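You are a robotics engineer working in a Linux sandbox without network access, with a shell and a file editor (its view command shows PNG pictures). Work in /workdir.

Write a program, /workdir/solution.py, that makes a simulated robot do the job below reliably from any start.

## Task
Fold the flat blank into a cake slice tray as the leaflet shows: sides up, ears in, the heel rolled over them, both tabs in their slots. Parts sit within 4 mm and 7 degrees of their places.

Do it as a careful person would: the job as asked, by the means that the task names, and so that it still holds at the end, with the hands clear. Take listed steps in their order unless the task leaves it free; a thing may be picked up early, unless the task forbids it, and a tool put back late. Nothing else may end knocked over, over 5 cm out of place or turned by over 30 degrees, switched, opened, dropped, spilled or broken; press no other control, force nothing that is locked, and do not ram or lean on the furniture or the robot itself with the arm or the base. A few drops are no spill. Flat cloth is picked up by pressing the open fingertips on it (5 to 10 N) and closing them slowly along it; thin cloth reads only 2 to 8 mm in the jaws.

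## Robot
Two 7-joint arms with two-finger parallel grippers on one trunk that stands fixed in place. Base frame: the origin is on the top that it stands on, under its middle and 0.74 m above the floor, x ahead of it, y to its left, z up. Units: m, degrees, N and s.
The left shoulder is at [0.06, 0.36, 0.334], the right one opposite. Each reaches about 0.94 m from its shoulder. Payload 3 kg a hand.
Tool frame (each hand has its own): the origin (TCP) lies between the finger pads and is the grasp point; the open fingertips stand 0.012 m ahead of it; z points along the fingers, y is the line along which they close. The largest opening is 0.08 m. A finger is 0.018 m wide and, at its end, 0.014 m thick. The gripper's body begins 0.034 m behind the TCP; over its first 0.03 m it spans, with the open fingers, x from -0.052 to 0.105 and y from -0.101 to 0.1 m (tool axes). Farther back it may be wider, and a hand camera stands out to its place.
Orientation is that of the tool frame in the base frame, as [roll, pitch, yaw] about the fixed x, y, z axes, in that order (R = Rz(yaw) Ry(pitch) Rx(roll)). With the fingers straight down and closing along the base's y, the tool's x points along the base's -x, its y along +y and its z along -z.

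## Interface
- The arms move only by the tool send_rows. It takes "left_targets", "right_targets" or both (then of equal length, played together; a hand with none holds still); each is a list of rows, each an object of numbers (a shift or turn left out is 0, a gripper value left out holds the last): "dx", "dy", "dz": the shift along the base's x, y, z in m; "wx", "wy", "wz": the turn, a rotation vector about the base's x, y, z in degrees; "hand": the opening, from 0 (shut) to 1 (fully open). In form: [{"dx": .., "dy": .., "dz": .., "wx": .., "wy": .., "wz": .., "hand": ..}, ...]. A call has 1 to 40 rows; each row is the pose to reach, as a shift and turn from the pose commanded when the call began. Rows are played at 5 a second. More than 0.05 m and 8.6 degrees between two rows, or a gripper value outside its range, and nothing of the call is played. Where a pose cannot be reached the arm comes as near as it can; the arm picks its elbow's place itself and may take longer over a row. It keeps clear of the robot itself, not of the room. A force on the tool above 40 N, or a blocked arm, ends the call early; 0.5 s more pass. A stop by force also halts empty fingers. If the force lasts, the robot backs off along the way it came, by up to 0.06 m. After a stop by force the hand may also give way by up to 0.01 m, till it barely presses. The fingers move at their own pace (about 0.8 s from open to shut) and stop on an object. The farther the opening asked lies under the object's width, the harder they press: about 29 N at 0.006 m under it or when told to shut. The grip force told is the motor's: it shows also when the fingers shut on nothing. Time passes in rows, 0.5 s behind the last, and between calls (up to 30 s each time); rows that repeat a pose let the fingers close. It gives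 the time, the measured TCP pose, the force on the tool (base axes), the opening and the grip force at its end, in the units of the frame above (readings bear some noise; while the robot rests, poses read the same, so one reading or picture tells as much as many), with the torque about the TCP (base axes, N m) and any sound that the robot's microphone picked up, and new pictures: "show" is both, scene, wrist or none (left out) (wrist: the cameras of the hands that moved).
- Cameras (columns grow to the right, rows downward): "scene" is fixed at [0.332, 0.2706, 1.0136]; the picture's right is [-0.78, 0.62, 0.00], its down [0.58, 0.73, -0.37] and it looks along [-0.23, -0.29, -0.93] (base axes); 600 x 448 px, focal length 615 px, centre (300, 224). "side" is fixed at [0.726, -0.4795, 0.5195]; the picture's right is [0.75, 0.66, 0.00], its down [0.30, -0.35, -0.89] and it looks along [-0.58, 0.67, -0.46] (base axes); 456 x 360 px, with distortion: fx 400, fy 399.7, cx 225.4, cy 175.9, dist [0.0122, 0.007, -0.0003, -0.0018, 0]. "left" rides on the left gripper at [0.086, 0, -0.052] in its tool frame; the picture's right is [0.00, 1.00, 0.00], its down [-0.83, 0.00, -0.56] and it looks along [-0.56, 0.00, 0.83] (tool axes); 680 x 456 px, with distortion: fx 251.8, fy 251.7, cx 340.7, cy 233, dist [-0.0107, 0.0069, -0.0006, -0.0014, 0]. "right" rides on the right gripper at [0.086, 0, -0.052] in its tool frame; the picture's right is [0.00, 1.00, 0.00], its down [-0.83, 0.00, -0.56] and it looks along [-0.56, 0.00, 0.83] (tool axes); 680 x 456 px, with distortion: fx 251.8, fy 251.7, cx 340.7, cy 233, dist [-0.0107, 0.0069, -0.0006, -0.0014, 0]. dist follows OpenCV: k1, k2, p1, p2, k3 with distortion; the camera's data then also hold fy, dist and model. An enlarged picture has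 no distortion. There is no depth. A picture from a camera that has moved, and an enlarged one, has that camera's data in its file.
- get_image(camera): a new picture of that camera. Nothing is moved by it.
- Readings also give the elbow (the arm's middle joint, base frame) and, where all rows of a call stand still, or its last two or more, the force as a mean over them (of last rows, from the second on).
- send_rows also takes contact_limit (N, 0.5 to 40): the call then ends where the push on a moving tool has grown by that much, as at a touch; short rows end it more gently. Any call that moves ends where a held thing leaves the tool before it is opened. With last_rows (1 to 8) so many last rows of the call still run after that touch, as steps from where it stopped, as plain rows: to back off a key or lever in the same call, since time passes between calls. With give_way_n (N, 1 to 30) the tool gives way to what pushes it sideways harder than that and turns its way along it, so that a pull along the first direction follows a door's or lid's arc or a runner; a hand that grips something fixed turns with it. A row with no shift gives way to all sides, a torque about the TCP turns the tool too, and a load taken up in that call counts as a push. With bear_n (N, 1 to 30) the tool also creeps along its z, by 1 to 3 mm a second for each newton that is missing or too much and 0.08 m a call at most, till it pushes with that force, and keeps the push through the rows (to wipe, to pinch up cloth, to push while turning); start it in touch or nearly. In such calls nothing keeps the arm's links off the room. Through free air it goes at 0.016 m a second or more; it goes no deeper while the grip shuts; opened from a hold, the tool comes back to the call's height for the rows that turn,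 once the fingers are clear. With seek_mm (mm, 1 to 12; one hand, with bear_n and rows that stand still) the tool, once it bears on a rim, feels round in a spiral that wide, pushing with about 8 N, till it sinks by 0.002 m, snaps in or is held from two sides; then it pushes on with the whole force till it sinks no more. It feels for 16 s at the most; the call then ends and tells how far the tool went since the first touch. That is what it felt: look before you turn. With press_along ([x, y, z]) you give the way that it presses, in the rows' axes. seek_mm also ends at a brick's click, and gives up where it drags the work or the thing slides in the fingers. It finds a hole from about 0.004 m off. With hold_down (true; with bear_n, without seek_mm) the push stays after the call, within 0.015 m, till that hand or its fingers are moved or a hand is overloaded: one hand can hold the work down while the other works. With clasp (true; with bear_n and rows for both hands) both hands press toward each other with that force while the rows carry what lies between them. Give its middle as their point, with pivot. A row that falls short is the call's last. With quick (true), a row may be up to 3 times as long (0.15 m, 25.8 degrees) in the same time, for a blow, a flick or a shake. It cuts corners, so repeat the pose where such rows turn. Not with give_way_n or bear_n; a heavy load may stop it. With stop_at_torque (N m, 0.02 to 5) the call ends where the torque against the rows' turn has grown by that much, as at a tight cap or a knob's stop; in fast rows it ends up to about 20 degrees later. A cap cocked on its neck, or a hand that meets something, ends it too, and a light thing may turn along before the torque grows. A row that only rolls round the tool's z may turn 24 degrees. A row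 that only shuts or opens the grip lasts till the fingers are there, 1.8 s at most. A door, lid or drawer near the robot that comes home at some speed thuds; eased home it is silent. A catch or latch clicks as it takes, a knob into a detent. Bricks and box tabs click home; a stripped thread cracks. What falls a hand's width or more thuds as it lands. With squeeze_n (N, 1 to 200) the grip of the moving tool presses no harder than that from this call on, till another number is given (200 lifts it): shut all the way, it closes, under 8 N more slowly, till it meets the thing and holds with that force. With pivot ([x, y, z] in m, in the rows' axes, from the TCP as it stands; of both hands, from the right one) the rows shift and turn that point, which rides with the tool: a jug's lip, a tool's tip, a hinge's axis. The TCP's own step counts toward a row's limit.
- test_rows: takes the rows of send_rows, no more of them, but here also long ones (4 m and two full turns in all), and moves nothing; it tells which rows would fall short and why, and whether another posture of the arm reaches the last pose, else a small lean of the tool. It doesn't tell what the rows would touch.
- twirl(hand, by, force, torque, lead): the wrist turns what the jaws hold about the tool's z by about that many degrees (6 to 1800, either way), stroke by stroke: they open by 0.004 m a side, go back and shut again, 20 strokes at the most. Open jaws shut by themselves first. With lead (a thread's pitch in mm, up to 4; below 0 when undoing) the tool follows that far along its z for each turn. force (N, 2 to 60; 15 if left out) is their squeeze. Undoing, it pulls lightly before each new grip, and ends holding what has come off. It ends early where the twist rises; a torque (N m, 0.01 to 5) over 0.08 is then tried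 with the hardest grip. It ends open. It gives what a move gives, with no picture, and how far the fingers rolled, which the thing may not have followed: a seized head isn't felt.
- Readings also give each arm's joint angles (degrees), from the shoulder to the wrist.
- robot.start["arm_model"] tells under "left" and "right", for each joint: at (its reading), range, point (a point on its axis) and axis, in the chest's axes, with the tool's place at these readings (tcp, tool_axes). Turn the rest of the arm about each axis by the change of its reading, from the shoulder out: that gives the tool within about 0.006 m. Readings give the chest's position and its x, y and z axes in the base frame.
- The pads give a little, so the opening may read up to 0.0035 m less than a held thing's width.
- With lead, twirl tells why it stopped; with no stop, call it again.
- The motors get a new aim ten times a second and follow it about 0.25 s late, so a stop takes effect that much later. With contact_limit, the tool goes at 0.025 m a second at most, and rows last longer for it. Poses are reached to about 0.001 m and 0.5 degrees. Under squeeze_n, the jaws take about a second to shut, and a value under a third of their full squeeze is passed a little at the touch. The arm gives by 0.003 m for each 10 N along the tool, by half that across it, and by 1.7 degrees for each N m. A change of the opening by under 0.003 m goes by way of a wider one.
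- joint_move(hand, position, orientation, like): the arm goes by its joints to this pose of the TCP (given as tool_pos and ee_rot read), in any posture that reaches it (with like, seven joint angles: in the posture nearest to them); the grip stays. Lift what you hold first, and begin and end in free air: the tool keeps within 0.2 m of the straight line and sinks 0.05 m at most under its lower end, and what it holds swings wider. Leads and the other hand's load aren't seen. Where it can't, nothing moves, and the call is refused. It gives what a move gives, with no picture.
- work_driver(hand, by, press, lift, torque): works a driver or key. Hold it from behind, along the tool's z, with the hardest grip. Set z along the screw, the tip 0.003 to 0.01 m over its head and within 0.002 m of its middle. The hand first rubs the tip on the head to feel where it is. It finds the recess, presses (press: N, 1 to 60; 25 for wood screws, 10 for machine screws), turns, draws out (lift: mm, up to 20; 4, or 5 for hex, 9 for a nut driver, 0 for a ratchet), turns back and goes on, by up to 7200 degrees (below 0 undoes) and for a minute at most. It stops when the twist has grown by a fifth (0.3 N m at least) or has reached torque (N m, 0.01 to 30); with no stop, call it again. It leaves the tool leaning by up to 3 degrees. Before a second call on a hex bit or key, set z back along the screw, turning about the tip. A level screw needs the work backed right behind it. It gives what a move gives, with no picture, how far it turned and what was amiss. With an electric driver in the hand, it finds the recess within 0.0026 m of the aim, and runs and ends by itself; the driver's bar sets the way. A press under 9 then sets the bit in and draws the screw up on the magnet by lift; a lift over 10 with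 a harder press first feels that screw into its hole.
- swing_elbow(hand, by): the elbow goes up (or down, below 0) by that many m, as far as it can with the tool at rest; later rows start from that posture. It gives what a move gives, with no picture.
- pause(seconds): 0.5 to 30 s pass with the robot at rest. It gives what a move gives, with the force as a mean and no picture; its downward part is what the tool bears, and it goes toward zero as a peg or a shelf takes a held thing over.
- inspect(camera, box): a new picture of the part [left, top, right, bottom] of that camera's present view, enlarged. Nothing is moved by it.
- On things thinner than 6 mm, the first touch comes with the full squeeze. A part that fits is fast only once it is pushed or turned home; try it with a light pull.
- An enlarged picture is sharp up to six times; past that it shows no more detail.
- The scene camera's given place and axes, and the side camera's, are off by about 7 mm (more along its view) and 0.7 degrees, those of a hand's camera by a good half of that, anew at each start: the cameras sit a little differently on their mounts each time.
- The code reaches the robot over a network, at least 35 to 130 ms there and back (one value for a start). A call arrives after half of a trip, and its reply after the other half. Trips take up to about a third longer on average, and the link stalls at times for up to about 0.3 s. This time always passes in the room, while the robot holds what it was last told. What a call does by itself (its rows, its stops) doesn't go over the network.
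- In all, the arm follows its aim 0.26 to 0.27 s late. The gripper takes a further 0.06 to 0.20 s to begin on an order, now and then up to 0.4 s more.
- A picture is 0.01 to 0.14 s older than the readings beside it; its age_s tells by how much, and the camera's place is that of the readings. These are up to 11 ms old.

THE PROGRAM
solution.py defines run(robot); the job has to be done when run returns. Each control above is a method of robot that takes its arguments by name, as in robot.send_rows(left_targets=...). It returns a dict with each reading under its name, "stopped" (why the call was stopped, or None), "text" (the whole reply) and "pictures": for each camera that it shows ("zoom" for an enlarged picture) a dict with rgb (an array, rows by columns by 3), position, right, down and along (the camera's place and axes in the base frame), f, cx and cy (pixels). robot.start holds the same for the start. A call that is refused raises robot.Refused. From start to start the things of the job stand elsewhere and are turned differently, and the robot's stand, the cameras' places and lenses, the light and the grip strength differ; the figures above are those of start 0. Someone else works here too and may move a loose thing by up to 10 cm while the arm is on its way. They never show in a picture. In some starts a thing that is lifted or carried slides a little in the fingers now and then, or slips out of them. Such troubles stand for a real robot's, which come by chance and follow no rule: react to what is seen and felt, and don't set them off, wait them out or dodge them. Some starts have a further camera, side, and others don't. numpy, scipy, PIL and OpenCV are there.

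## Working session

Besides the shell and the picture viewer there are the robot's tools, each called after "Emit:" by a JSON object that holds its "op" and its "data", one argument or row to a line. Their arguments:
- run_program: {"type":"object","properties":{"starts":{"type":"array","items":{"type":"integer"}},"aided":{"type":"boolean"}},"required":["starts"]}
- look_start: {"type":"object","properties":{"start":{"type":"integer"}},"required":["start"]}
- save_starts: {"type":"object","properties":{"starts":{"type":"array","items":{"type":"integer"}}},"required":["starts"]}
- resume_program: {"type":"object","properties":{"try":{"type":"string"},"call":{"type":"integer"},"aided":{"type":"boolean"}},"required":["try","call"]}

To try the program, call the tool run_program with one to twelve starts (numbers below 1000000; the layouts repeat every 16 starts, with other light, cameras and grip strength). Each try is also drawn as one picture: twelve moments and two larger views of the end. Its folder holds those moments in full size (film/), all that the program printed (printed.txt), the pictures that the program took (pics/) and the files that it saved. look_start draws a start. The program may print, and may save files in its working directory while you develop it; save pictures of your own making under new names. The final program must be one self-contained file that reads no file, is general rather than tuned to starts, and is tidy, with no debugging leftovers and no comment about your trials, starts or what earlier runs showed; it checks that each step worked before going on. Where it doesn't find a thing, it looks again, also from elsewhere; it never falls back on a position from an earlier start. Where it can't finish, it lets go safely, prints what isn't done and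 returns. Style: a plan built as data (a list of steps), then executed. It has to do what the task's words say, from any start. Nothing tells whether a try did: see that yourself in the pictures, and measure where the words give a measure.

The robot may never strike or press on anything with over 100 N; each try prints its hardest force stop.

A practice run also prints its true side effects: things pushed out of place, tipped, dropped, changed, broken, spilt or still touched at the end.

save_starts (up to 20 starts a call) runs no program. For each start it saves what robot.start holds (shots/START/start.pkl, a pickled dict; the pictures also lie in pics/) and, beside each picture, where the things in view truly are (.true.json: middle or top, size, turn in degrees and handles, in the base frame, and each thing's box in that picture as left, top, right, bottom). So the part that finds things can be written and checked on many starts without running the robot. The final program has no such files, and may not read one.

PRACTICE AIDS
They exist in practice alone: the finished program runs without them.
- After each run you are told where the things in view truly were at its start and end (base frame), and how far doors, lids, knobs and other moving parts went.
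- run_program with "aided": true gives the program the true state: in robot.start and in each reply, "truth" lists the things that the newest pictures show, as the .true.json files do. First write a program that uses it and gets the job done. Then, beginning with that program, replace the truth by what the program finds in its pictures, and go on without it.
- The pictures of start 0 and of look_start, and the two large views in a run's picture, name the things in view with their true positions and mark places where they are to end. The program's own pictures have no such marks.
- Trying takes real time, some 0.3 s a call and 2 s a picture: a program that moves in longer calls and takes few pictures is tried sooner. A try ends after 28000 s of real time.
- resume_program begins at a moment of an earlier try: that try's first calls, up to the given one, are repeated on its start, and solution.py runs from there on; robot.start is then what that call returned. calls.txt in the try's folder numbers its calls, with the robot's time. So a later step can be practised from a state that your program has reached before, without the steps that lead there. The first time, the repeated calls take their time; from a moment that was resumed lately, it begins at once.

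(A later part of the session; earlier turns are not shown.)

```bash
cd /workdir; cat src/c_card.py src/d_vision.py
```

```text
# ---------------------------------------------------------------- the card

LENGTH, HALF, WALL, THICK = .175, .056, .06, .002
SLANT = np.degrees(np.arctan2(HALF, LENGTH))
FLAP = .124                                         # from the heel crease to the ends of the tabs
FOLDS = ('left side', 'right side', 'left ear', 'right ear', 'heel wall', 'wall top', 'inner wall')
FOLDED = np.array([90, 90, 90 + SLANT, 90 + SLANT, 90, 90, 90])


def side_frame(k):
    """At the heel's left (k = 1) or right corner: x along the side's crease to the tip, k times y outward."""
    return flat(0, k * HALF, -k * SLANT)


def cut_panels():
    """The panels of the flat blank: outline, the panel it hangs on, and its crease (a point, an axis)."""
    def outline(points, T=np.eye(4), k=1):
        return moved(T, np.c_[points, np.full(len(points), THICK / 2)] * [1, k, 1])

    def mirrored(*points):
        return outline(list(points) + [(u, -v) for u, v in points[::-1]])

    side = [(.002, 0), (.1837, 0), (.1835, .062), (.002, .0612)]
    ear = [(.002, .0032), (.002, .0597), (-.0274, .0577), (-.0452, .0477), (-.0452, .0032)]
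    corner = {k: moved(side_frame(k), np.array([[.002, k * .0012, 0]]))[0, :2] for k in (1, -1)}
    panels = [(outline([(0, HALF), (LENGTH, 0), (0, -HALF)]), None, None, None)]
    panels += [(outline(side, side_frame(k), k), 0, corner[k], k * side_frame(k)[:3, 0]) for k in (1, -1)]
    panels += [(outline(ear, side_frame(k), k), i, corner[k], side_frame(k)[:3, 1]) for i, k in ((1, 1), (2, -1))]
    panels += [(mirrored((0, .0572), (-.0605, .0572)), 0, [0, 0], Y),
               (mirrored((-.0605, .053), (-.065, .053)), 5, [-WALL, 0], Y),
               (mirrored((-.065, .0527), (-FLAP, .0342)), 6, [-.065, 0], Y)]
    return panels


def rim(outline, spacing):
    """Points round a flat convex outline, and at each the direction that points out of it."""
    points, outward = [], []
    for a, b in zip(outline, np.roll(outline, -1, axis=0)):
        n = int(np.linalg.norm(b - a) / spacing)
        out = unit(np.cross(b - a, np.cross(b - a, outline.mean(axis=0) - a)))
        points += [a + (b - a) * (i + .5) / n for i in range(n)]
        outward += [out] * n
    return np.reshape(points, (-1, 3)), np.reshape(outward, (-1, 3))


PANELS = cut_panels()
FACES = np.outer([.5, -.5], THICK * Z)


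class Card:
    """The card's place (x, y, yaw) and the angles of its folds."""

    def __init__(self, place, folds=(0,) * 7):
        self.state = np.r_[place, folds].astype(float)

    @property
    def frame(self):
        return flat(*self.state[:3])

    @property
    def folds(self):
        return self.state[3:]

    def put(self, T):
        self.state[:3] = T[0, 3], T[1, 3], yaw_of(T)

    def panels(self, T=None):
        """The pose of each panel."""
        poses = [self.frame if T is None else T]
        for (_, parent, point, axis), angle in zip(PANELS[1:], self.folds):
            poses.append(poses[parent] @ about(np.r_[point, THICK / 2], axis, angle))
        return np.array(poses)

    def rims(self, spacing):
        """Points round the panels, but not on flat creases, and their outward directions, in the blank's frame."""
        parts = [(T, *rim(panel[0], spacing)) for T, panel in zip(self.panels(np.eye(4)), PANELS)]
        P, out = np.vstack([moved(T, P) for T, P, _ in parts]), np.vstack([N @ T[:3, :3].T for T, _, N in parts])
        between = P[None] - P[:, None]
        facing = (out @ out.T < -.9) & (np.abs((between * out[:, None]).sum(-1)) < .012)
        free = ~(facing & (np.linalg.norm(between, axis=-1) < spacing)).any(axis=1)
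        return P[free], out[free]

    def dots(self):
        """The card's rims and corners as spheres without size, in the blank's frame."""
        P = np.vstack([self.rims(.03)[0]] + [moved(T, panel[0]) for T, panel in zip(self.panels(np.eye(4))[1:], PANELS[1:])])
        return np.c_[P, np.zeros(len(P))]


# ---------------------------------------------------------------- seeing

class View:
    """A picture, with a map of where it shows the green top; mount is the error of its camera's given place."""

    def __init__(self, picture, mount):
        self.picture, self.mount = picture, mount
        self.camera = pose(picture['position'], np.array([picture[k] for k in ('right', 'down', 'along')]).T)
        self.rgb = np.asarray(picture['rgb'], np.float32)
        r, g, _ = cv2.split(cv2.GaussianBlur(self.rgb, (0, 0), 1))
        hue = (g - r) / (g + r + 20)
        top = np.median(hue[hue > .07]) if np.mean(hue > .07) > .02 else .2
        self.green = np.clip((hue - top) / .07 + 1.45, 0, 1).astype(np.float32)

    def project(self, P, mount=None):
        """Pixels of the points P; far outside the picture for points that it can't show."""
        mount, p = self.mount if mount is None else mount, self.picture
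        C = self.camera @ pose(mount[:3], Rotation.from_rotvec(mount[3:], degrees=True).as_matrix())
        d = (P - C[:3, 3]) @ C[:3, :3]
        x, y = (np.clip(d[..., i] / np.maximum(d[..., 2], 1e-4), -2.5, 2.5) for i in (0, 1))
        k1, k2, p1, p2, k3 = p['dist'] if p.get('dist') is not None else np.zeros(5)
        r = np.minimum(x * x + y * y, 3.5)
        x, y = x * k + 2 * p1 * x * y + p2 * (r + 2 * x * x), y * k + p1 * (r + 2 * y * y) + 2 * p2 * x * y
        return np.stack([p['cx'] - .5 + p['f'] * x, p['cy'] - .5 + (p.get('fy') or p['f']) * y], axis=-1)

    def shows(self, px, border=0):
        return ((px > border) & (px < np.array(self.green.shape[::-1]) - 1 - border)).all(axis=-1)

    def green_at(self, P):
        """1 where the points P lie on green, 0 where on something else, NaN outside the picture."""
        px = self.project(P)
        shown = self.shows(px)
        i = np.where(shown[..., None], px + .5, 0).astype(int)
        return np.where(shown, self.green[i[..., 1], i[..., 0]], np.nan)

    def cover(self, card):
        """What the card covers of this picture, at four times its size."""
        mask = np.zeros(np.multiply(self.green.shape, 4), np.uint8)
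        for T, (outline, *_) in zip(card.panels(), PANELS):
            corners = self.project(moved(T, np.vstack([np.r_[outline, rim(outline, .02)[0]] + f for f in FACES])))
            cv2.fillConvexPoly(mask, cv2.convexHull(np.int32(corners * 4 + 2)), 1)
        return mask

    def silhouette(self, card):
        """Points of the card that lie on its outline in this picture: panel, place in the flat blank, outward normal."""
        mask, found = self.cover(card), []
        for i, (T, (outline, *_)) in enumerate(zip(card.panels(), PANELS)):
            P, out = rim(outline, .004)
            for f in FACES:
                px = self.project(moved(T, P + f))
                along = self.project(moved(T, P + f + 1e-4 * np.cross(out, Z))) - px
                normal = along[:, ::-1] * [1, -1] / (np.linalg.norm(along, axis=1, keepdims=True) + 1e-9)
                found += [np.c_[np.full(len(P), i), P + f, px, sign * normal] for sign in (1, -1)]
        found = np.vstack(found)
        found = found[self.shows(found[:, 4:6], 8)]
        for step, covered in ((.6, 0), (2.5, 0), (5, 0), (-1, 1)):
            i = np.int32((found[:, 4:6] + step * found[:, 6:]) * 4 + 2)
            found = found[mask[i[:, 1], i[:, 0]] == covered]
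        return found[:, 0].astype(int), found[:, 1:4], found[:, 6:]

    def edges(self, px, normal, reach):
        """From each pixel along its normal, the nearest step from something else out to green: how far, or NaN."""
        def sample(image, offsets):
            at = (px[:, None] + offsets[..., None] * normal[:, None]).astype(np.float32)
            return cv2.remap(image, at[..., 0], at[..., 1], cv2.INTER_LINEAR, borderMode=cv2.BORDER_REPLICATE)

        steps = np.arange(-reach - 2, reach + 2.1, .5)
        g = sample(self.green, steps)
        rising = (g[:, 4:-5] < .5) & (g[:, 5:-4] >= .5) & (g[:, :-9] < .3) & (g[:, 9:] > .7)
        rough = steps[4:-5][np.where(rising, np.abs(steps[4:-5]), np.inf).argmin(axis=1)] + .25
        colour = sample(self.rgb, rough[:, None] + np.arange(-2.5, 2.6, .5))
        change = colour[:, -1] - colour[:, 0]
        share = ((colour - colour[:, :1]) @ change[..., None])[..., 0] / ((change ** 2).sum(-1)[:, None] + 1e-6)
        fine = rough + 2.75 - .5 * np.clip(share, 0, 1).sum(axis=1)
        return np.where(rising.any(axis=1), np.where(np.abs(fine - rough) < 1.2, fine, rough), np.nan)


def search(views, rims, places, width):
    """Of the places (x, y, yaw), where a thing with these rims best shows against the green: place and score."""
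    P, out = rims

    def scores(places, width):
        c, s = np.cos(np.radians(places[:, 2:])), np.sin(np.radians(places[:, 2:]))
        sides = [np.stack(np.broadcast_arrays(places[:, :1] + c * Q[:, 0] - s * Q[:, 1],
                                              places[:, 1:2] + s * Q[:, 0] + c * Q[:, 1], Q[:, 2]), axis=-1)
                 for Q in (P - width * out, P + width * out)]
        inside, outside = (np.array([view.green_at(Q) for view in views]) for Q in sides)
        return np.nan_to_num(outside * (1 - inside)).max(axis=0).mean(axis=1) - np.nan_to_num(inside).max(axis=0).mean(axis=1)

    rough = np.concatenate([scores(part, width) for part in np.array_split(places, len(places) // 3000 + 1)])
    near = grid(np.linspace(-1, 1, 7) * width, np.linspace(-1, 1, 7) * width, np.linspace(-4, 4, 7))
    places = (places[np.argsort(-rough)[:30], None] + near).reshape(-1, 3)
    fine = (scores(places, width) + scores(places, width / 2) + scores(places, width / 4) / 2) / 2.5
    return places[fine.argmax()], fine.max()


def fit(views, card, doubt, mounts=(), reaches=(14, 7, 3, 2)):
    """Fits the card's state (doubt: how far each entry may be off) and the listed mounts to the outlines in the views.

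    Gives the card, what doubt is left, and the length of outline that agrees, in m, for each panel.
    """
    guess = np.r_[card.state, np.zeros(6 * len(mounts))]
    scale = np.r_[doubt, np.tile([.004] * 3 + [.4] * 3, len(mounts))]
    x = (np.r_[(card.state, *mounts)] - guess) / scale

    def unpack(x):
        state = guess + x * scale
        return Card(state[:3], state[3:10]), {id(m): part for m, part in zip(mounts, state[10:].reshape(-1, 6))}

    def pixels(view, poses, fitted, panel, P):
        return view.project(moved(poses[panel], P[:, None])[:, 0], fitted.get(id(view.mount)))

    def misses(x):
        card, fitted = unpack(x)
        poses = card.panels()
        return np.concatenate([((pixels(view, poses, fitted, panel, P) - aim) * normal).sum(axis=1)
                               for view, panel, P, normal, aim in matches])

    for reach in reaches:
        card, matches = unpack(x)[0], []
        for view in views:
            panel, P, normal = view.silhouette(card)
            if len(P):
                px = pixels(view, card.panels(), {}, panel, P)
                off = view.edges(px, normal, reach)
                matches.append((view, *(a[~np.isnan(off)] for a in (panel, P, normal, px + off[:, None] * normal))))
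        if not matches:
            return card, np.array(doubt), np.zeros(len(PANELS))
        for _ in range(4):
            miss = misses(x)
            J = np.column_stack([(misses(x + step) - miss) / 1e-3 for step in 1e-3 * np.eye(len(x))])
            weight = .3 / (1 + (miss / (reach / 3)) ** 2)
            stiffness = J.T @ (weight[:, None] * J) + np.eye(len(x))
            x = x - np.linalg.solve(stiffness, J.T @ (weight * miss) + x)
        for mount in mounts:
            mount[:] = unpack(x)[1][id(mount)]
    agrees = np.concatenate([match[1] for match in matches])[np.abs(misses(x)) < 1.5]
    left = np.sqrt(np.diag(np.linalg.inv(stiffness))) * scale
    return unpack(x)[0], left[:10], .004 * np.bincount(agrees, minlength=len(PANELS))


def stray(views, card):
    """The share of a band just inside the card's outline where the views show green instead."""
    green = []
    for view in views:
        depth = cv2.distanceTransform(view.cover(card)[2::4, 2::4].copy(), cv2.DIST_L2, 3)
        inset = max(3.5, .003 * view.picture['f'] / view.camera[2, 3])
        green += list(view.green[(depth > inset) & (depth < 2 * inset)] > .85)
    return np.mean(green) if green else 1


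def find_card(views, card):
    """Searches each view for the card, folded as it is believed to be: the best place and its score."""
    places = grid(np.arange(-.08, .45, .014), np.arange(-.35, .35, .014), np.arange(0, 360, 6))
    P, out = card.rims(.03)
    middle = P.mean(axis=0) * [1, 1, 0]
    place, score = max((search([view], (P - middle, out), places, .012) for view in views), key=lambda found: found[1])
    T = flat(*place) @ pose(-middle)
    return np.array([T[0, 3], T[1, 3], place[2]]), score


def find_leaflet(views):
    """The pose of the middle of the leaflet's front edge, x pointing behind it, and how well it shows."""
    half, _, _, lean = Room.LEAFLET
    up = np.array([np.sin(lean), 0, np.cos(lean)])
    P = np.array([y * Y for y in np.linspace(.02 - half, half - .02, 16)] +
                 [k * half * Y + h * up for k in (1, -1) for h in np.linspace(.02, .06, 8)])
    out = np.array([-X] * 16 + [Y] * 8 + [-Y] * 8)
    places = np.r_[grid(np.arange(.2, .6, .016), np.arange(-.35, .35, .016), np.arange(-32, 33, 4)),
                   grid(np.arange(-.3, -.03, .016), np.arange(-.35, .35, .016), np.arange(148, 213, 4))]
    place, score = search(views, (P, out), places, .016)
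    return flat(*place), score
```

```bash
cd /workdir; cat src/e_hands.py src/f_plan.py
```

```text
# ---------------------------------------------------------------- where the hands go, in the blank's frame

TIP, FINGER, OPEN = .0122, .014, .08                # fingertips ahead of the TCP, a finger's thickness, widest gap
LOW, HOVER, HIGH = .035, .09, .14                   # heights of the fingertips: over the flat card, the walls, a raised flap


def fingers(u, v, z, facing, lean=0):
    """The hand with the middle of its fingertips at (u, v, z), its camera toward facing, leaning back from +u."""
    R = rot(Y, -lean) @ rot(Z, facing) @ rot(X, 180)
    return pose(np.array([u, v, z]) - TIP * R[:, 2], R)


def knuckle(facing, u, z, gap=0, lean=0, v=0):
    """The hand, closing along u, with the outer edge of its front fingertip at (u, v, z)."""
    return fingers(*([u, v, z] - rot(Y, -lean) @ X * (gap / 2 + FINGER)), facing, lean)


def raised(T, z=HOVER):
    return shifted(T, (z + TIP - T[2, 3]) * Z)


def side_crease(k):
    """On a side's crease near the tip, x pointing across it to the floor of the tray."""
    return side_frame(k) @ flat(np.hypot(LENGTH, HALF) - .02, 0, -90 * k)


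def hold_pose(k, facing, u, lean):
    """Open fingers on the floor and the heel wall, out of the way of side k and leaning away from it."""
    return pose([u, -k * .018, THICK + .009 * np.sin(np.radians(lean))], rot(X, k * lean)) @ fingers(0, 0, 0, facing, -.5)


def ear_sweep(k, facing, angles):
    """Poses in which the front finger of the open hand has turned the ear by these angles."""
    poses = []
    for t in np.radians(180 - SLANT + np.asarray(angles)):
        along, ahead = np.array([np.cos(t), np.sin(t)]), np.array([-np.sin(t), np.cos(t)])
        u, v = [0, HALF] + .03 * along - (np.abs(ahead) @ [.006, .008] + .002) * ahead
        poses.append(fingers(u - (OPEN + FINGER) / 2, k * v, .042, facing))
    return poses


def heel_pinch(facing, lean, u=.0015):
    """The fingers astride the rolled heel, leaning about their pads."""
    return about(np.array([u, 0, .046]), Y, -lean) @ fingers(u, 0, .0335, facing)


class Way:
    """Poses that a hand goes through, from a hover on; which way it faces; and what counts against choosing it."""

    def __init__(self, poses, facing=0, flaw=0):
        self.poses, self.facing, self.flaw = poses, facing, flaw


def drag_ways(u, facings, flaw):
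    """Open fingers that stand on their edges on the flap, where they have the best hold on the flat blank."""
    spots = [flat(u, 0, facing) @ fingers(.009 * np.sign(lean), 0, THICK + .0023, 0, lean) for facing in facings for lean in (10, -10)]
    return [Way([raised(T, .06), T], flaw=flaw) for T in spots]


TIP_GRIP = fingers(.165, 0, .0195, 0)
TIP_ENTRY = fingers(.2, 0, .0195, 0)
TIP_WAY = Way([raised(TIP_ENTRY), TIP_ENTRY, TIP_GRIP])
RESTING = .0153                                     # the fingertips are lower than this when the hand lies on the upright sides
ALONG_FLAP = drag_ways(-.059, (90, -90), .3)
HANDLES = [drag_ways(-.011, (0, 180), 0) + drag_ways(-.05, (0, 180), .2) + ALONG_FLAP, ALONG_FLAP, [TIP_WAY]]     # by sides up
TAB = .012                                          # a finger here meets one of the tabs

# Ways of the heel hand's knuckle: u, z, gap, lean, v.
RAISE_HEEL = [(-.13, .007, 0, 0, TAB), (-.122, .008, 0, 0, TAB), (-.114, .02, 0, 0, TAB), (-.104, .034, 0, 0, TAB),
              (-.092, .044, 0, 0, TAB), (-.078, .048, 0, 0, .008), (-.066, .051, 0, 0, .004), (-.056, .0625, 0, 0, 0),
              (-.042, .073, 0, 0, 0), (-.022, .081, .02, 4, 0), (0, .084, .045, 9, 0), (.022, .081, .06, 15, 0),
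              (.033, .077, .06, 15, 0)]
ROLL_HEEL = [RAISE_HEEL[-1], (.043, .073, .05, 15, 0), (.046, .069, .037, 15, 0), (.044, .058, .034, 15, 0),
             (.04, .046, .029, 10, 0), (.034, .036, .023, 5, 0), (.028, .031, .016, 0, 0)]


def side_ways(k):
    """The ways that the tip hand and the heel hand may take while side k is creased."""
    lifting = [side_crease(k) @ knuckle(90 * k, u, z) for u, z in ((-.065, HOVER), (-.065, 0), (.025, .04), (-.04, .08))]
    holds = [(hold_pose(k, facing, u, lean), facing, flaw) for facing in (90, -90)
             for u, lean, flaw in ((-.01, 0, 0), (-.025, 0, .002), (-.01, 14, .002))]
    return [Way(lifting)], [Way([raised(T, z), T], facing, flaw + .004 * (z == LOW)) for T, facing, flaw in holds for z in (HOVER, LOW)]


def ears_way(facing):
    left, right = (ear_sweep(k, facing, (-15, 50, 110, 166)) for k in (1, -1))
    return Way([fingers(-.06, 0, HOVER, facing)] + left + right[::-1], facing)


def heel_way(facing):
    points = (-.13, .06), (-.13, 0), RAISE_HEEL[6], RAISE_HEEL[-1], ROLL_HEEL[3]
    return Way([fingers(-.08, 0, HIGH, facing), *(knuckle(facing, *point) for point in points), heel_pinch(facing, -3)], facing)


SIDE_WAYS = {k: side_ways(k) for k in (1, -1)}
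EARS_WAYS, HEEL_WAYS = (([TIP_WAY], [way(facing) for facing in (90, -90)]) for way in (ears_way, heel_way))

# ---------------------------------------------------------------- planning

ENOUGH = .02        # ease: clearance in m, with 6 degrees to a joint's limit counting as 0.01; more than this gains nothing
ONE_MORE_MOVE = .008


def follow(room, hand, q, poses):
    """Joint angles (n, K, 7) from the postures q along the poses (n, K, 4, 4), and the least ease so far (0: failed)."""
    arm = room.arms[hand]
    track, ease = np.zeros(poses.shape[:2] + (7,)), np.zeros(poses.shape[:2])
    alive, least = np.arange(len(q)), np.full(len(q), ENOUGH)
    for k in range(poses.shape[1]):
        if not len(alive):
            break
        p, there = arm.solve(q, poses[alive, k])
        least = np.minimum(least, np.minimum(room.clear(arm.spheres(p), hand), (arm.margin(p) - 3) / 600))
        good = there & (np.abs(p - q).max(axis=1) < .6) & (least > 0)
        alive, q, least = alive[good], p[good], least[good]
        track[alive, k], ease[alive, k] = q, least
    return track, ease


def tracks(room, hand, frames, way):
    """All the ways in which the arm can follow a way given in each of the frames: frame's index, joint angles, ease."""
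    poses = frames[:, None] @ np.array(dense(way, .05, 20))
    free = np.flatnonzero(room.clear(placed(poses, HAND), True).min(axis=1) > 0)
    owner, q = room.arms[hand].postures(poses[free, 0]) if len(free) else (free, np.zeros((0, 7)))
    track, ease = follow(room, hand, q, poses[free[owner]])
    done = ease[:, -1] > 0
    return free[owner][done], track[done], ease[done, -1]


def worth(ease):
    """What a margin is worth: little room counts the more against a choice."""
    return ease - 1.5 * np.maximum(.008 - ease, 0)


def choices(room, hand, frames, ways, now, holding=False):
    """For each frame in which the arm can go one of the ways, its best few choices: ease, cost, way, postures on it."""
    found = {}
    for way in ways:
        for i, track, ease in zip(*tracks(room, hand, frames, way.poses)):
            cost = way.flaw + 3e-4 * np.abs(track[0] - now).sum() + .006 * holding
            found.setdefault(i, []).append((ease, cost, way, track[np.linspace(0, len(track) - 1, 8).round().astype(int)]))
    if holding:
        track, ease = follow(room, hand, now[None], frames[:, None] @ TIP_GRIP)
        found.setdefault(0, []).append((ease[0, 0], 0, ways[0], track[0, [0] * 8]))
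    return {i: sorted(some, key=lambda choice: choice[1] - worth(choice[0]))[:8] for i, some in found.items()}


class Setup:
    """The place of the card, which hand works at its tip, the heel hand's way, and the postures that both begin in."""

    def __init__(self, ways, frame, tip, way, postures, ease, merit):
        self.ways, self.frame, self.way, self.postures, self.ease, self.merit = ways, frame, way, postures, ease, merit
        self.tip, self.heel, self.facing = tip, OTHER[tip], way.facing


def setups(room, ways, frames, limits, floors, now, gripping=None):
    """The best setup in each frame that has one of more merit than its floor; limits is the ease of the card itself."""
    best, floors, n = {}, floors.copy(), -len(HAND)
    for tip, toward in (('left', 1), ('right', -1)):
        heel, own = OTHER[tip], np.flatnonzero(frames[:, 1, 0] * toward > -.4)
        at_tip = choices(room, tip, frames[own], ways[0], now[tip], gripping == tip and len(own) == 1)
        own, at_tip = own[list(at_tip)], list(at_tip.values())
        for j, at_heel in choices(room, heel, frames[own], ways[1], now[heel]).items():
            i = own[j]
            pairs = [(min(a[0], b[0], limits[i]), a[1] + b[1], b[2], a[3], b[3]) for a in at_tip[j] for b in at_heel]
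            for ease, cost, way, tip_track, heel_track in sorted(pairs, key=lambda pair: pair[1] - worth(pair[0])):
                if worth(ease) - cost <= floors[i]:
                    break
                A, B = room.arms[tip].spheres(tip_track), room.arms[heel].spheres(heel_track)
                A, hand, B = A[:, :n].reshape(-1, 4), A[:, n:].reshape(-1, 4), (B.reshape(-1, 4), B[:, :n].reshape(-1, 4))
                ease = min(ease, min(apart(A, B[0]), apart(hand, B[1])) - .005)     # the ways themselves keep the hands apart
                if ease > 0 and worth(ease) - cost > floors[i]:
                    floors[i] = worth(ease) - cost
                    best[i] = Setup(ways, frames[i], tip, way, {tip: tip_track[0], heel: heel_track[0]}, ease, floors[i])
    return best


def best_setup(room, card, ways, following, frames, costs, now, gripping=None):
    """The setup of most merit, less its cost, where the card lies (the first frame) or in another; None if there is none.

    A place that also serves the following ways saves moving the card once more.
    """
    limits = np.minimum(room.clear(placed(frames, card.dots())), room.on_table(moved(frames, PANELS[0][0]))) + .012
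    limits[0] += .008                               # the card lies there already
    order = np.array([i for i in np.argsort(costs) if limits[i] > .004], int)
    best, value = None, -1
    for batch in np.array_split(order, len(order) // 150 + 1):
        if not len(batch) or value > ENOUGH - costs[batch[0]] - .004:
            break
        found = setups(room, ways, frames[batch], limits[batch], value + costs[batch], now, gripping)
        batch, found = batch[list(found)], list(found.values())
        if following and found:
            floors = np.array([setup.merit - ONE_MORE_MOVE for setup in found])
            later = setups(room, following, frames[batch], limits[batch], floors, found[floors.argmax()].postures)
            for j, setup in enumerate(found):
                setup.merit = min(setup.merit, later[j].merit) if j in later else floors[j]
        for i, setup in zip(batch, found):
            if setup.merit - costs[i] > value:
                best, value = setup, setup.merit - costs[i]
    return best


class Roads:
    """The ways along which the card can slide over the table, on a grid of places of its middle."""

    RANGES = np.arange(-.08, .45, .02), np.arange(-.3, .31, .02), np.arange(0, 360, 10)
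    MIDDLE = np.array([.03, 0, 0])
    SWING = np.radians(.15)                         # m of way that a degree of turn counts as

    def __init__(self, room, card, spots):
        self.frames = flat(*grid(*self.RANGES).T) @ pose(-self.MIDDLE)
        gap = np.zeros(len(self.frames))
        for part in np.array_split(np.arange(len(gap)), 10):
            T = self.frames[part]
            S = placed(T, card.dots())
            hand = np.max([room.clear(placed(T @ spot, HAND), True) for spot in spots], axis=0)
            gap[part] = np.min([room.clear(S) + .012, room.off_leaflet(S) * 3, hand, room.on_table(moved(T, PANELS[0][0])) + .01], axis=0)
        toll = 1 + (np.maximum(.022 - gap, 0) / .008) ** 2
        shape = [len(r) for r in self.RANGES]
        cell = grid(*map(np.arange, shape))
        edges = []
        for step in grid(*[(-1, 0, 1)] * 3)[14:]:
            a = np.flatnonzero(((cell + step >= 0) & (cell + step < shape))[:, :2].all(axis=1))
            b = np.ravel_multi_index((cell[a] + step).T, shape, mode='wrap')
            edges.append((np.linalg.norm(step * [.02, .02, 10 * self.SWING]) * (toll[a] + toll[b]) / 2, a, b))
        length, a, b = map(np.concatenate, zip(*edges))
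        self.graph = coo_matrix((length, (a, b)), shape=(len(gap),) * 2).tocsr()

    def way_length(self, A, B):
        turn = (yaw_of(A) - yaw_of(B) + 180) % 360 - 180
        return np.hypot(np.linalg.norm(moved(A - B, self.MIDDLE[None])[..., 0, :], axis=-1), turn * self.SWING)

    def costs(self, frame):
        """For each place, the cost of the way from frame, and the place before it on that way."""
        return dijkstra(self.graph, False, self.way_length(self.frames, frame).argmin(), True)

    def route(self, frame, goal):
        before, way = self.costs(goal)[1], [self.way_length(self.frames, frame).argmin()]
        while before[way[-1]] >= 0:
            way.append(before[way[-1]])
        return [frame, *self.frames[way[1:-1]], goal]


def joint_route(room, card, hand, start, goal, other, seed):
    """Postures from start to goal between which the arm can go straight, clear of the room, the card and the other arm."""
    arm, obstacles = room.arms[hand], (room.arms[OTHER[hand]].spheres(other), placed(card.frame, card.dots()))

    def gaps(q):
        S = arm.spheres(q)
        return np.stack(room.gaps(S, hand) + [apart(S, O) for O in obstacles] + [(S[..., 2] - S[..., 3]).min(-1) - .05], axis=-1)

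    def line(a, b):
        return np.linspace(a, b, int(np.abs(b - a).max() / .04) + 2)

    def free(q):
        """Where an end is tighter than is wanted, the way has to gain room as it leaves that end."""
        need = (at_ends + np.abs(q[:, None] - ends).max(axis=-1)[..., None] * wanted * 2).min(axis=1) - .001
        return (gaps(q) >= np.minimum(need, wanted)).all(axis=-1)

    def advance(tree, toward):
        """Grows the tree toward a posture as far as it is free; True if it gets there."""
        nearest = min(tree, key=lambda way: np.abs(way[-1] - toward).sum())
        q = line(nearest[-1], toward)
        blocked = np.flatnonzero(~free(q))
        if not len(blocked) or blocked[0] > 2:
            tree.append(nearest + [q[blocked[0] - 2 if len(blocked) else -1]])
        return not len(blocked)

    def shortened(way):
        for _ in range(40):
            (a, b), (s, t) = np.sort(random.choice(len(way) - 1, 2, replace=False)), random.uniform(size=2)
            p, q = way[a] + s * (way[a + 1] - way[a]), way[b] + t * (way[b + 1] - way[b])
            if free(line(p, q)).all():
                way = way[:a + 1] + [p, q] + way[b + 1:]
        kept = [0]
        while kept[-1] < len(way) - 1:
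            kept.append(next((j for j in range(len(way) - 1, kept[-1] + 1, -1) if free(line(way[kept[-1]], way[j])).all()), kept[-1] + 1))
        return [way[j] for j in kept]

    ends, random = np.array([start, goal]), np.random.default_rng(seed)
    at_ends = gaps(ends)
    low, high = np.maximum(ends.min(axis=0) - .7, arm.lo + .1), np.minimum(ends.max(axis=0) + .7, arm.hi - .1)
    for wanted in np.outer([1, .5], [.03, .01, .015, .025, .02, .02]):
        if not seed and free(line(start, goal)).all():
            return [start, goal]
        trees, found = ([[start]], [[goal]]), []
        for i in range(800):
            grown, rest = trees if i % 2 else trees[::-1]
            advance(grown, random.uniform(low, high))
            if len(grown) > 1 and advance(rest, grown[-1][-1]):
                found.append(shortened(trees[0][-1] + trees[1][-1][-2::-1]))
                trees = [[start]], [[goal]]
                if len(found) == 4:
                    break
        if found:
            return min(found, key=lambda way: np.abs(np.diff(way, axis=0)).sum())
    raise NoWay(f'the {hand} arm has no free way')
```

```bash
cd /workdir; cat src/g_rig.py; cat dev/dbg.py dev/build.sh dev/l.sh dev/res.sh dev/xp.sh
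```

```text
# ---------------------------------------------------------------- the robot

class Rig:
    """The robot's controls, in terms of poses; every move is given from the pose that was last measured."""

    def __init__(self, robot):
        self.robot, self.now = robot, dict(robot.start)
        self.arms = {hand: Arm(self.now['arm_model'][hand], np.array(self.now['chest position']), hand) for hand in HANDS}
        self.mounts = {camera: np.zeros(6) for camera in self.now['pictures']}
        self.clicks = 0

    def call(self, control, **arguments):
        try:
            reply = getattr(self.robot, control)(**arguments)
        except self.robot.Refused as refusal:
            raise NoWay(f'{control} was refused: {refusal}') from None
        self.now.update(reply)
        self.clicks += ''.join(re.findall('heard:.*', reply['text'])).count('click')
        return reply

    def pose(self, hand):
        return pose(self.now[hand + '_tool_pos'], Rotation.from_euler('xyz', self.now[hand + '_ee_rot'], degrees=True).as_matrix())

    def joints(self, hand):
        return np.radians(self.now[hand + '_joint angles'])

    def force(self, hand):
        return np.array(self.now[hand + '_ft_force'])

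    def gap(self, hand):
        return self.now[hand + '_finger_gap']

    def view(self, camera):
        return View(self.call('get_image', camera=camera)['pictures'][camera], self.mounts[camera])

    def play(self, hand, poses, gaps=None, carrying=False, **options):
        """One row for each pose. Rows go on where the card has only come free of the fingers; any other stop is trouble."""
        gaps, first, stops = np.broadcast_to(np.nan if gaps is None else gaps, len(poses)), 0, 0
        while first < len(poses):
            here, rows = self.pose(hand), []
            for T, gap in zip(poses[first:first + 40], gaps[first:]):
                values = [*(T - here)[:3, 3], *np.degrees(turn_between(here, T)), np.clip(gap / OPEN, 0, 1)]
                rows.append({name: float(x) for name, x in zip(('dx', 'dy', 'dz', 'wx', 'wy', 'wz', 'hand'), values) if not np.isnan(x)})
            stopped = self.call('send_rows', **{hand + '_targets': rows}, **options)['stopped']
            stops += bool(stopped)
            if stopped and (carrying or 'left the tool' not in stopped or stops > 3):
                raise Trouble(f'the {hand} hand {stopped}')
            row = re.search(r'row (\d+)', stopped or '')
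            first += max(int(row[1]) - 2, 0) if row else 40

    def go(self, hand, *poses, gap=None, step=.025, turn=6, carrying=False):
        """Straight through the poses."""
        self.play(hand, dense([self.pose(hand), *poses], step, turn)[1:], gap, carrying)
        if max(np.divide(distance(self.pose(hand), poses[-1]), [.012, 6])) > 1:
            raise Trouble(f'the {hand} hand falls short of its way')

    def trace(self, hand, frame, facing, points):
        """Leads the knuckle slowly through points (u, z, gap, lean, v) of a frame, from the first one on."""
        rows = np.vstack([np.linspace(a, b, int(np.max(np.abs(np.subtract(b, a)) / [.003, .003, .008, 3, .003])) + 2)[1:]
                          for a, b in zip(points, points[1:])])
        self.play(hand, [frame @ knuckle(facing, *row) for row in rows], rows[:, 2])

    def nudge(self, hand, by, **options):
        self.go(hand, shifted(self.pose(hand), by), **options)

    def jaws(self, hand, gap, **options):
        self.play(hand, [self.pose(hand)] * 5, gap, **options)

    def press(self, hand, force, farthest=.02):
        """Pushes down, in small steps, till the hand bears that force."""
        lowest = self.pose(hand)[2, 3] - farthest
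        for _ in range(14):
            missing = force - self.force(hand)[2]
            if missing < 1.5:
                return
            if self.pose(hand)[2, 3] < lowest:
                break
            self.nudge(hand, -Z * min(.003, missing / 4000))
        raise Trouble(f'the {hand} hand finds nothing to press on')

    def skim(self, hand, T):
        """Lowers the fingertips to a pose just over the table, within a few tenths of a mm of its height."""
        self.go(hand, shifted(T, .005 * Z))
        self.go(hand, shifted(T, .001 * Z))
        for _ in range(5):
            high = self.pose(hand)[2, 3] - T[2, 3]
            if abs(high) < .0003:
                break
            self.nudge(hand, -Z * high * .8)

    def touch(self, hand, way, force, farthest):
        """Creeps that way till the hand pushes with about that force."""
        start, idle = self.pose(hand)[:3, 3], self.force(hand)
        for _ in range(5):
            self.play(hand, [self.pose(hand)] * 6, bear_n=force, press_along=way.tolist())
            if (self.pose(hand)[:3, 3] - start) @ way > farthest:
                break
            if (idle - self.force(hand)) @ way > force / 2:
                return
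        raise Trouble(f'the {hand} hand does not meet the edge of the card')

    def toward(self, hand, goal):
        """Goes straight to a pose, or as far toward it as the arm's posture lets it."""
        arm, q, last = self.arms[hand], self.joints(hand)[None], self.pose(hand)
        for T in dense([last, goal], .01)[1:]:
            q, there = arm.solve(q, T)
            if not there[0] or arm.margin(q)[0] < min(3, arm.margin(self.joints(hand)) - .5):
                break
            last = T
        if distance(last, self.pose(hand))[0] > .003:
            self.go(hand, last)

    def lift(self, hand, z=HOVER):
        if self.pose(hand)[2, 3] < z + TIP:
            self.toward(hand, raised(self.pose(hand), z))

    def hop(self, hand, q):
        T = self.arms[hand].place(q)
        reply = self.call('joint_move', hand=hand, position=T[:3, 3].tolist(), like=np.degrees(q).tolist(),
                          orientation=Rotation.from_matrix(T[:3, :3]).as_euler('xyz', degrees=True).tolist())
        if reply['stopped']:
            raise Trouble(f'the {hand} arm {reply["stopped"]}')
        if np.abs(self.joints(hand) - q).max() > .3:
            raise NoWay(f'the {hand} arm took another posture')

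    def travel(self, room, card, hand, goal):
        """Takes the arm to a posture through free air, in hops that are short enough to be nearly straight."""
        self.lift(hand)
        for attempt in range(3):
            if np.abs(self.joints(hand) - goal).max() < .02:
                return
            way = joint_route(room, card, hand, self.joints(hand), goal, self.joints(OTHER[hand]), attempt)
            try:
                for a, b in zip(way, way[1:]):
                    hops = np.abs((b - a) * [1.3, 1.3, 1.3, 1.3, 1, 1, .6]).max() * (1 + attempt) / 1.1
                    for q in np.linspace(a, b, int(hops) + 2)[1:]:
                        self.hop(hand, q)
                return
            except NoWay:
                continue
        raise NoWay(f'the {hand} arm does not get to its posture')


# ---- dev
import time as _t
np.set_printoptions(precision=3, suppress=True, linewidth=200)
_S = dict(n=0, truth={}, t0=_t.time(), job=None, verbose=1)
_print = print
def print(*a):
    with open('log.txt', 'a') as f: _print(*a, file=f)
    if not str(a[0]).startswith(('[', '  ', '==')): _print(f"[{_S['n']}]", *a)
_call = Rig.call
def _short(n): return ''.join(w[0] for w in n[17:].split()).upper()
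def _dcall(self, control, **a):
    try: r = _call(self, control, **a)
    except Trouble as t:
        print('REFUSED', t, {h: np.degrees(self.joints(h)).round().astype(int).tolist() for h in HANDS}, a.get('hand'), np.round(a.get('like', 0)).tolist(), np.round(a.get('position', 0), 3)); raise
    _S['n'] += 1
    for t in r.get('truth') or []: _S['truth'][t['name']] = t
    if control == 'get_image' and _S.get('ang') and _true(): print('   true', np.nan_to_num(_true()[1], nan=-99).round(1))
    hand = a.get('hand') or next((h for h in HANDS if h + '_targets' in a), None)
    if hand and (_S['verbose'] or r['stopped']):
        B = _S['job'].card.frame; M = np.linalg.inv(B) @ self.pose(hand); p = (M[:3, 3] + TIP * M[:3, 2]) * 1000; F = B[:3, :3].T @ self.force(hand)
        s = f"  [{_S['n']}] {control[:4]} {hand[0]} n{len(a.get(hand + '_targets', []))}{' bear' if 'bear_n' in a else ''} p {p[0]:.1f} {p[1]:.1f} {p[2]:.1f} F {F[0]:.1f} {F[1]:.1f} {F[2]:.1f} g {self.gap(hand) * 1000:.1f}/{self.now[hand + '_grip_force']:.0f}"
        if control == 'joint_move': s += f" q {np.degrees(self.joints(hand)).round().astype(int).tolist()} dq {np.abs(np.degrees(self.joints(hand)) - a['like']).max():.0f}"
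        extra = [l for l in r['text'].split('\n') if l.strip() and not l.startswith(('left_', 'right_', 'time', 'chest', 'right joints', 'left joints', 'head pan', 'stops so far', 'stopped in'))]
        print(s + (f" STOP {r['stopped']}" if r['stopped'] else '') + (f' TEXT {extra}' if extra else ''))
    return r
Rig.call = _dcall
def _true():
    T = _S['truth']; t = T.get('cake slice blank')
    if not t: return None
    B = flat(*t['centre'][:2], t['yaw'] + 90) @ pose([-.0875, 0, 0])
    return B, np.array([T.get('cake slice blank ' + f, {}).get('now', np.nan) for f in FOLDS]), t['tilt']
_fit = fit
def fit(views, card, doubt, *a, **k):
    c, left, ag = _fit(views, card, doubt, *a, **k); tr = _true()
    s = f"[{_S['n']}] fit {c.state[0]:.4f} {c.state[1]:.4f} {c.state[2]:.1f} moved {(np.linalg.inv(card.frame) @ c.frame)[:2, 3] * 1000} {c.state[2] - card.state[2]:.1f} folds {c.folds.round().astype(int)} agree {ag.sum():.2f} {(ag * 1000).round().astype(int)} stray {stray(views, c):.2f} doubt {left[0] * 1000:.1f} {left[1] * 1000:.1f} {left[2]:.1f}"
    if tr:
        E = np.linalg.inv(tr[0] @ pose([.0875, 0, 0])) @ c.frame @ pose([.0875, 0, 0]); s += f" | err {E[0, 3] * 1000:.1f} {E[1, 3] * 1000:.1f} {yaw_of(E):.1f} true {np.nan_to_num(tr[1], nan=-99).round().astype(int)}" + (f' tilt {tr[2]}' if tr[2] else '')
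    print(s.replace('  ', ' ').replace('  ', ' '))
    if a: print('   mounts', {n: (m * [1000, 1000, 1000, 1, 1, 1]).round(2).tolist() for n, m in _S['job'].rig.mounts.items()})
    return c, left, ag
_WAYS = {'L': SIDE_WAYS[1], 'R': SIDE_WAYS[-1], 'ears': EARS_WAYS, 'heel': HEEL_WAYS}
def _wn(ways): return next(k for k, w in _WAYS.items() if w is ways)
_best = best_setup
def best_setup(room, card, ways, following, frames, *a):
    s = _best(room, card, ways, following, frames, *a)
    print(f"[{_S['n']}] setup {_wn(ways)} of {len(frames)}:", s and f"ease {s.ease * 1000:.0f} merit {s.merit * 1000:.0f} {s.frame[:2, 3]} {yaw_of(s.frame):.0f} tip {s.tip} {s.facing} way {ways[1].index(s.way)} " + str([np.degrees(q).round().astype(int).tolist() for q in s.postures.values()]), f"t {_t.time() - _S['t0']:.0f}")
    return s
_leaf = find_leaflet
def find_leaflet(views):
    T, s = _leaf(views); print(f"[{_S['n']}] leaflet {T[:2, 3]} {yaw_of(T):.0f} score {s:.2f}"); return T, s
_fc = find_card
def find_card(views, card):
    p, s = _fc(views, card); print(f"[{_S['n']}] find_card {p} score {s:.2f}"); return p, s
_leg = Job.leg
def _dleg(self, frames, ways):
    r = _leg(self, frames, ways); print(f"[{_S['n']}] leg {r[0]} way {ways.index(r[1])}/{len(ways)} steps {len(r[3])}/{len(frames)} to {r[3][-1][:2, 3]} {yaw_of(r[3][-1]):.0f} q {np.degrees(r[2][0]).round().astype(int).tolist()}"); return r
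Job.leg = _dleg
_init = Job.__init__
def _dinit(self, robot):
    _S['job'] = self; _init(self, robot)
Job.__init__ = _dinit

import pickle as _p, base64 as _b
def _wrap(i, name, step):
    def f(job, *a):
        print(f"== [{_S['n']}] {name} t {_t.time() - _S['t0']:.0f}"); _S['ang'] = i >= 7
        su = job.setup and dict(vars(job.setup), ways=_wn(job.setup.ways), way=job.setup.ways[1].index(job.setup.way))
        st = dict(at=i, n=_S['n'], state=job.card.state, loose=job.loose, gripping=job.gripping, setup=su, leaflet=job.room.leaflet, table=job.room.table,
                  mounts=job.rig.mounts, clicks=job.rig.clicks, at_work=job.at_work, now={k: v for k, v in job.rig.now.items() if k not in ('pictures', 'truth', 'text')})
        open(f"state_{_S['n']:03d}.txt", 'w').write(_b.b64encode(_p.dumps(st)).decode())
        return step(job, *a)
    return f
PLAN = [(n, _wrap(i, n, s), a, b) for i, (n, s, a, b) in enumerate(PLAN)]
def _resume(robot, code):
    st = _p.loads(_b.b64decode(code))
    class R:
        start = dict(st['now'], pictures=dict.fromkeys(st['mounts']))
        def __getattr__(self, k): return getattr(robot, k)
    job = Job(R()); job.card.state[:] = st['state']; job.loose = st['loose']; job.gripping = st['gripping']; job.room.leaflet = st['leaflet']; job.room.table = st['table']; job.rig.mounts = st['mounts']; job.rig.clicks = st['clicks']; job.at_work = st.get('at_work', job.at_work)
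    if st['setup']:
        job.setup = Setup.__new__(Setup); w = _WAYS[st['setup']['ways']]; vars(job.setup).update(st['setup'], ways=w, way=w[1][st['setup']['way']])
    _S['n'] = st['n']; return job, st['at']
def where(job, tag='', cam=None):
    job.rig.view(cam or 'scene'); B, f, tilt = _true(); E = np.linalg.inv(job.card.frame) @ B
    print(f'where {tag}: heel', (E[:2, 3] * 1000).round(1), 'tip', ((E @ [.175, 0, 0, 1])[:2] * 1000 - [175, 0]).round(1), f'yaw {yaw_of(E):.0f}', np.nan_to_num(f, nan=-99).round(), 'tilt', tilt)
#!/bin/bash
cd /workdir; cat src/[a-h]_*.py "$@" > solution.py; python3 -m py_compile solution.py
#!/bin/bash
# l.sh RUN: the log without the moves
grep -v "^  \[\|^   true\|^   mounts" /workdir/runs/$1*/log.txt | grep -v " fit " | cut -c1-${2:-170}
#!/bin/bash
# res.sh RUN CALL [extra.py]: build a solution that resumes at that step
cd /workdir; f=$(ls runs/$1*/state_$(printf %03d $2).txt runs/$1*/*/state_$(printf %03d $2).txt 2>/dev/null | head -1)
printf "\n_CODE = '%s'\n_run = run\ndef run(robot): _run(robot, *_resume(robot, _CODE))\n" "$(cat $f)" > /tmp/res.py
dev/build.sh dev/dbg.py /tmp/res.py $3; echo $f
#!/bin/bash
# xp.sh RUN STATECALL X.py: experiment(job) from a saved state, with the readings of the resumed call
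cd /workdir; f=$(ls runs/$1*/state_$(printf %03d $2).txt | head -1)
printf "\n_CODE = '%s'\ndef run(robot):\n    job, at = _resume(robot, _CODE); job.rig.now.update({k: v for k, v in robot.start.items() if k != 'pictures'}); _S['ang'] = 1; _S['n'] = ${4:-$2}; experiment(job)\n" "$(cat $f)" > /tmp/res.py
dev/build.sh dev/dbg.py $3 /tmp/res.py; echo $f
```

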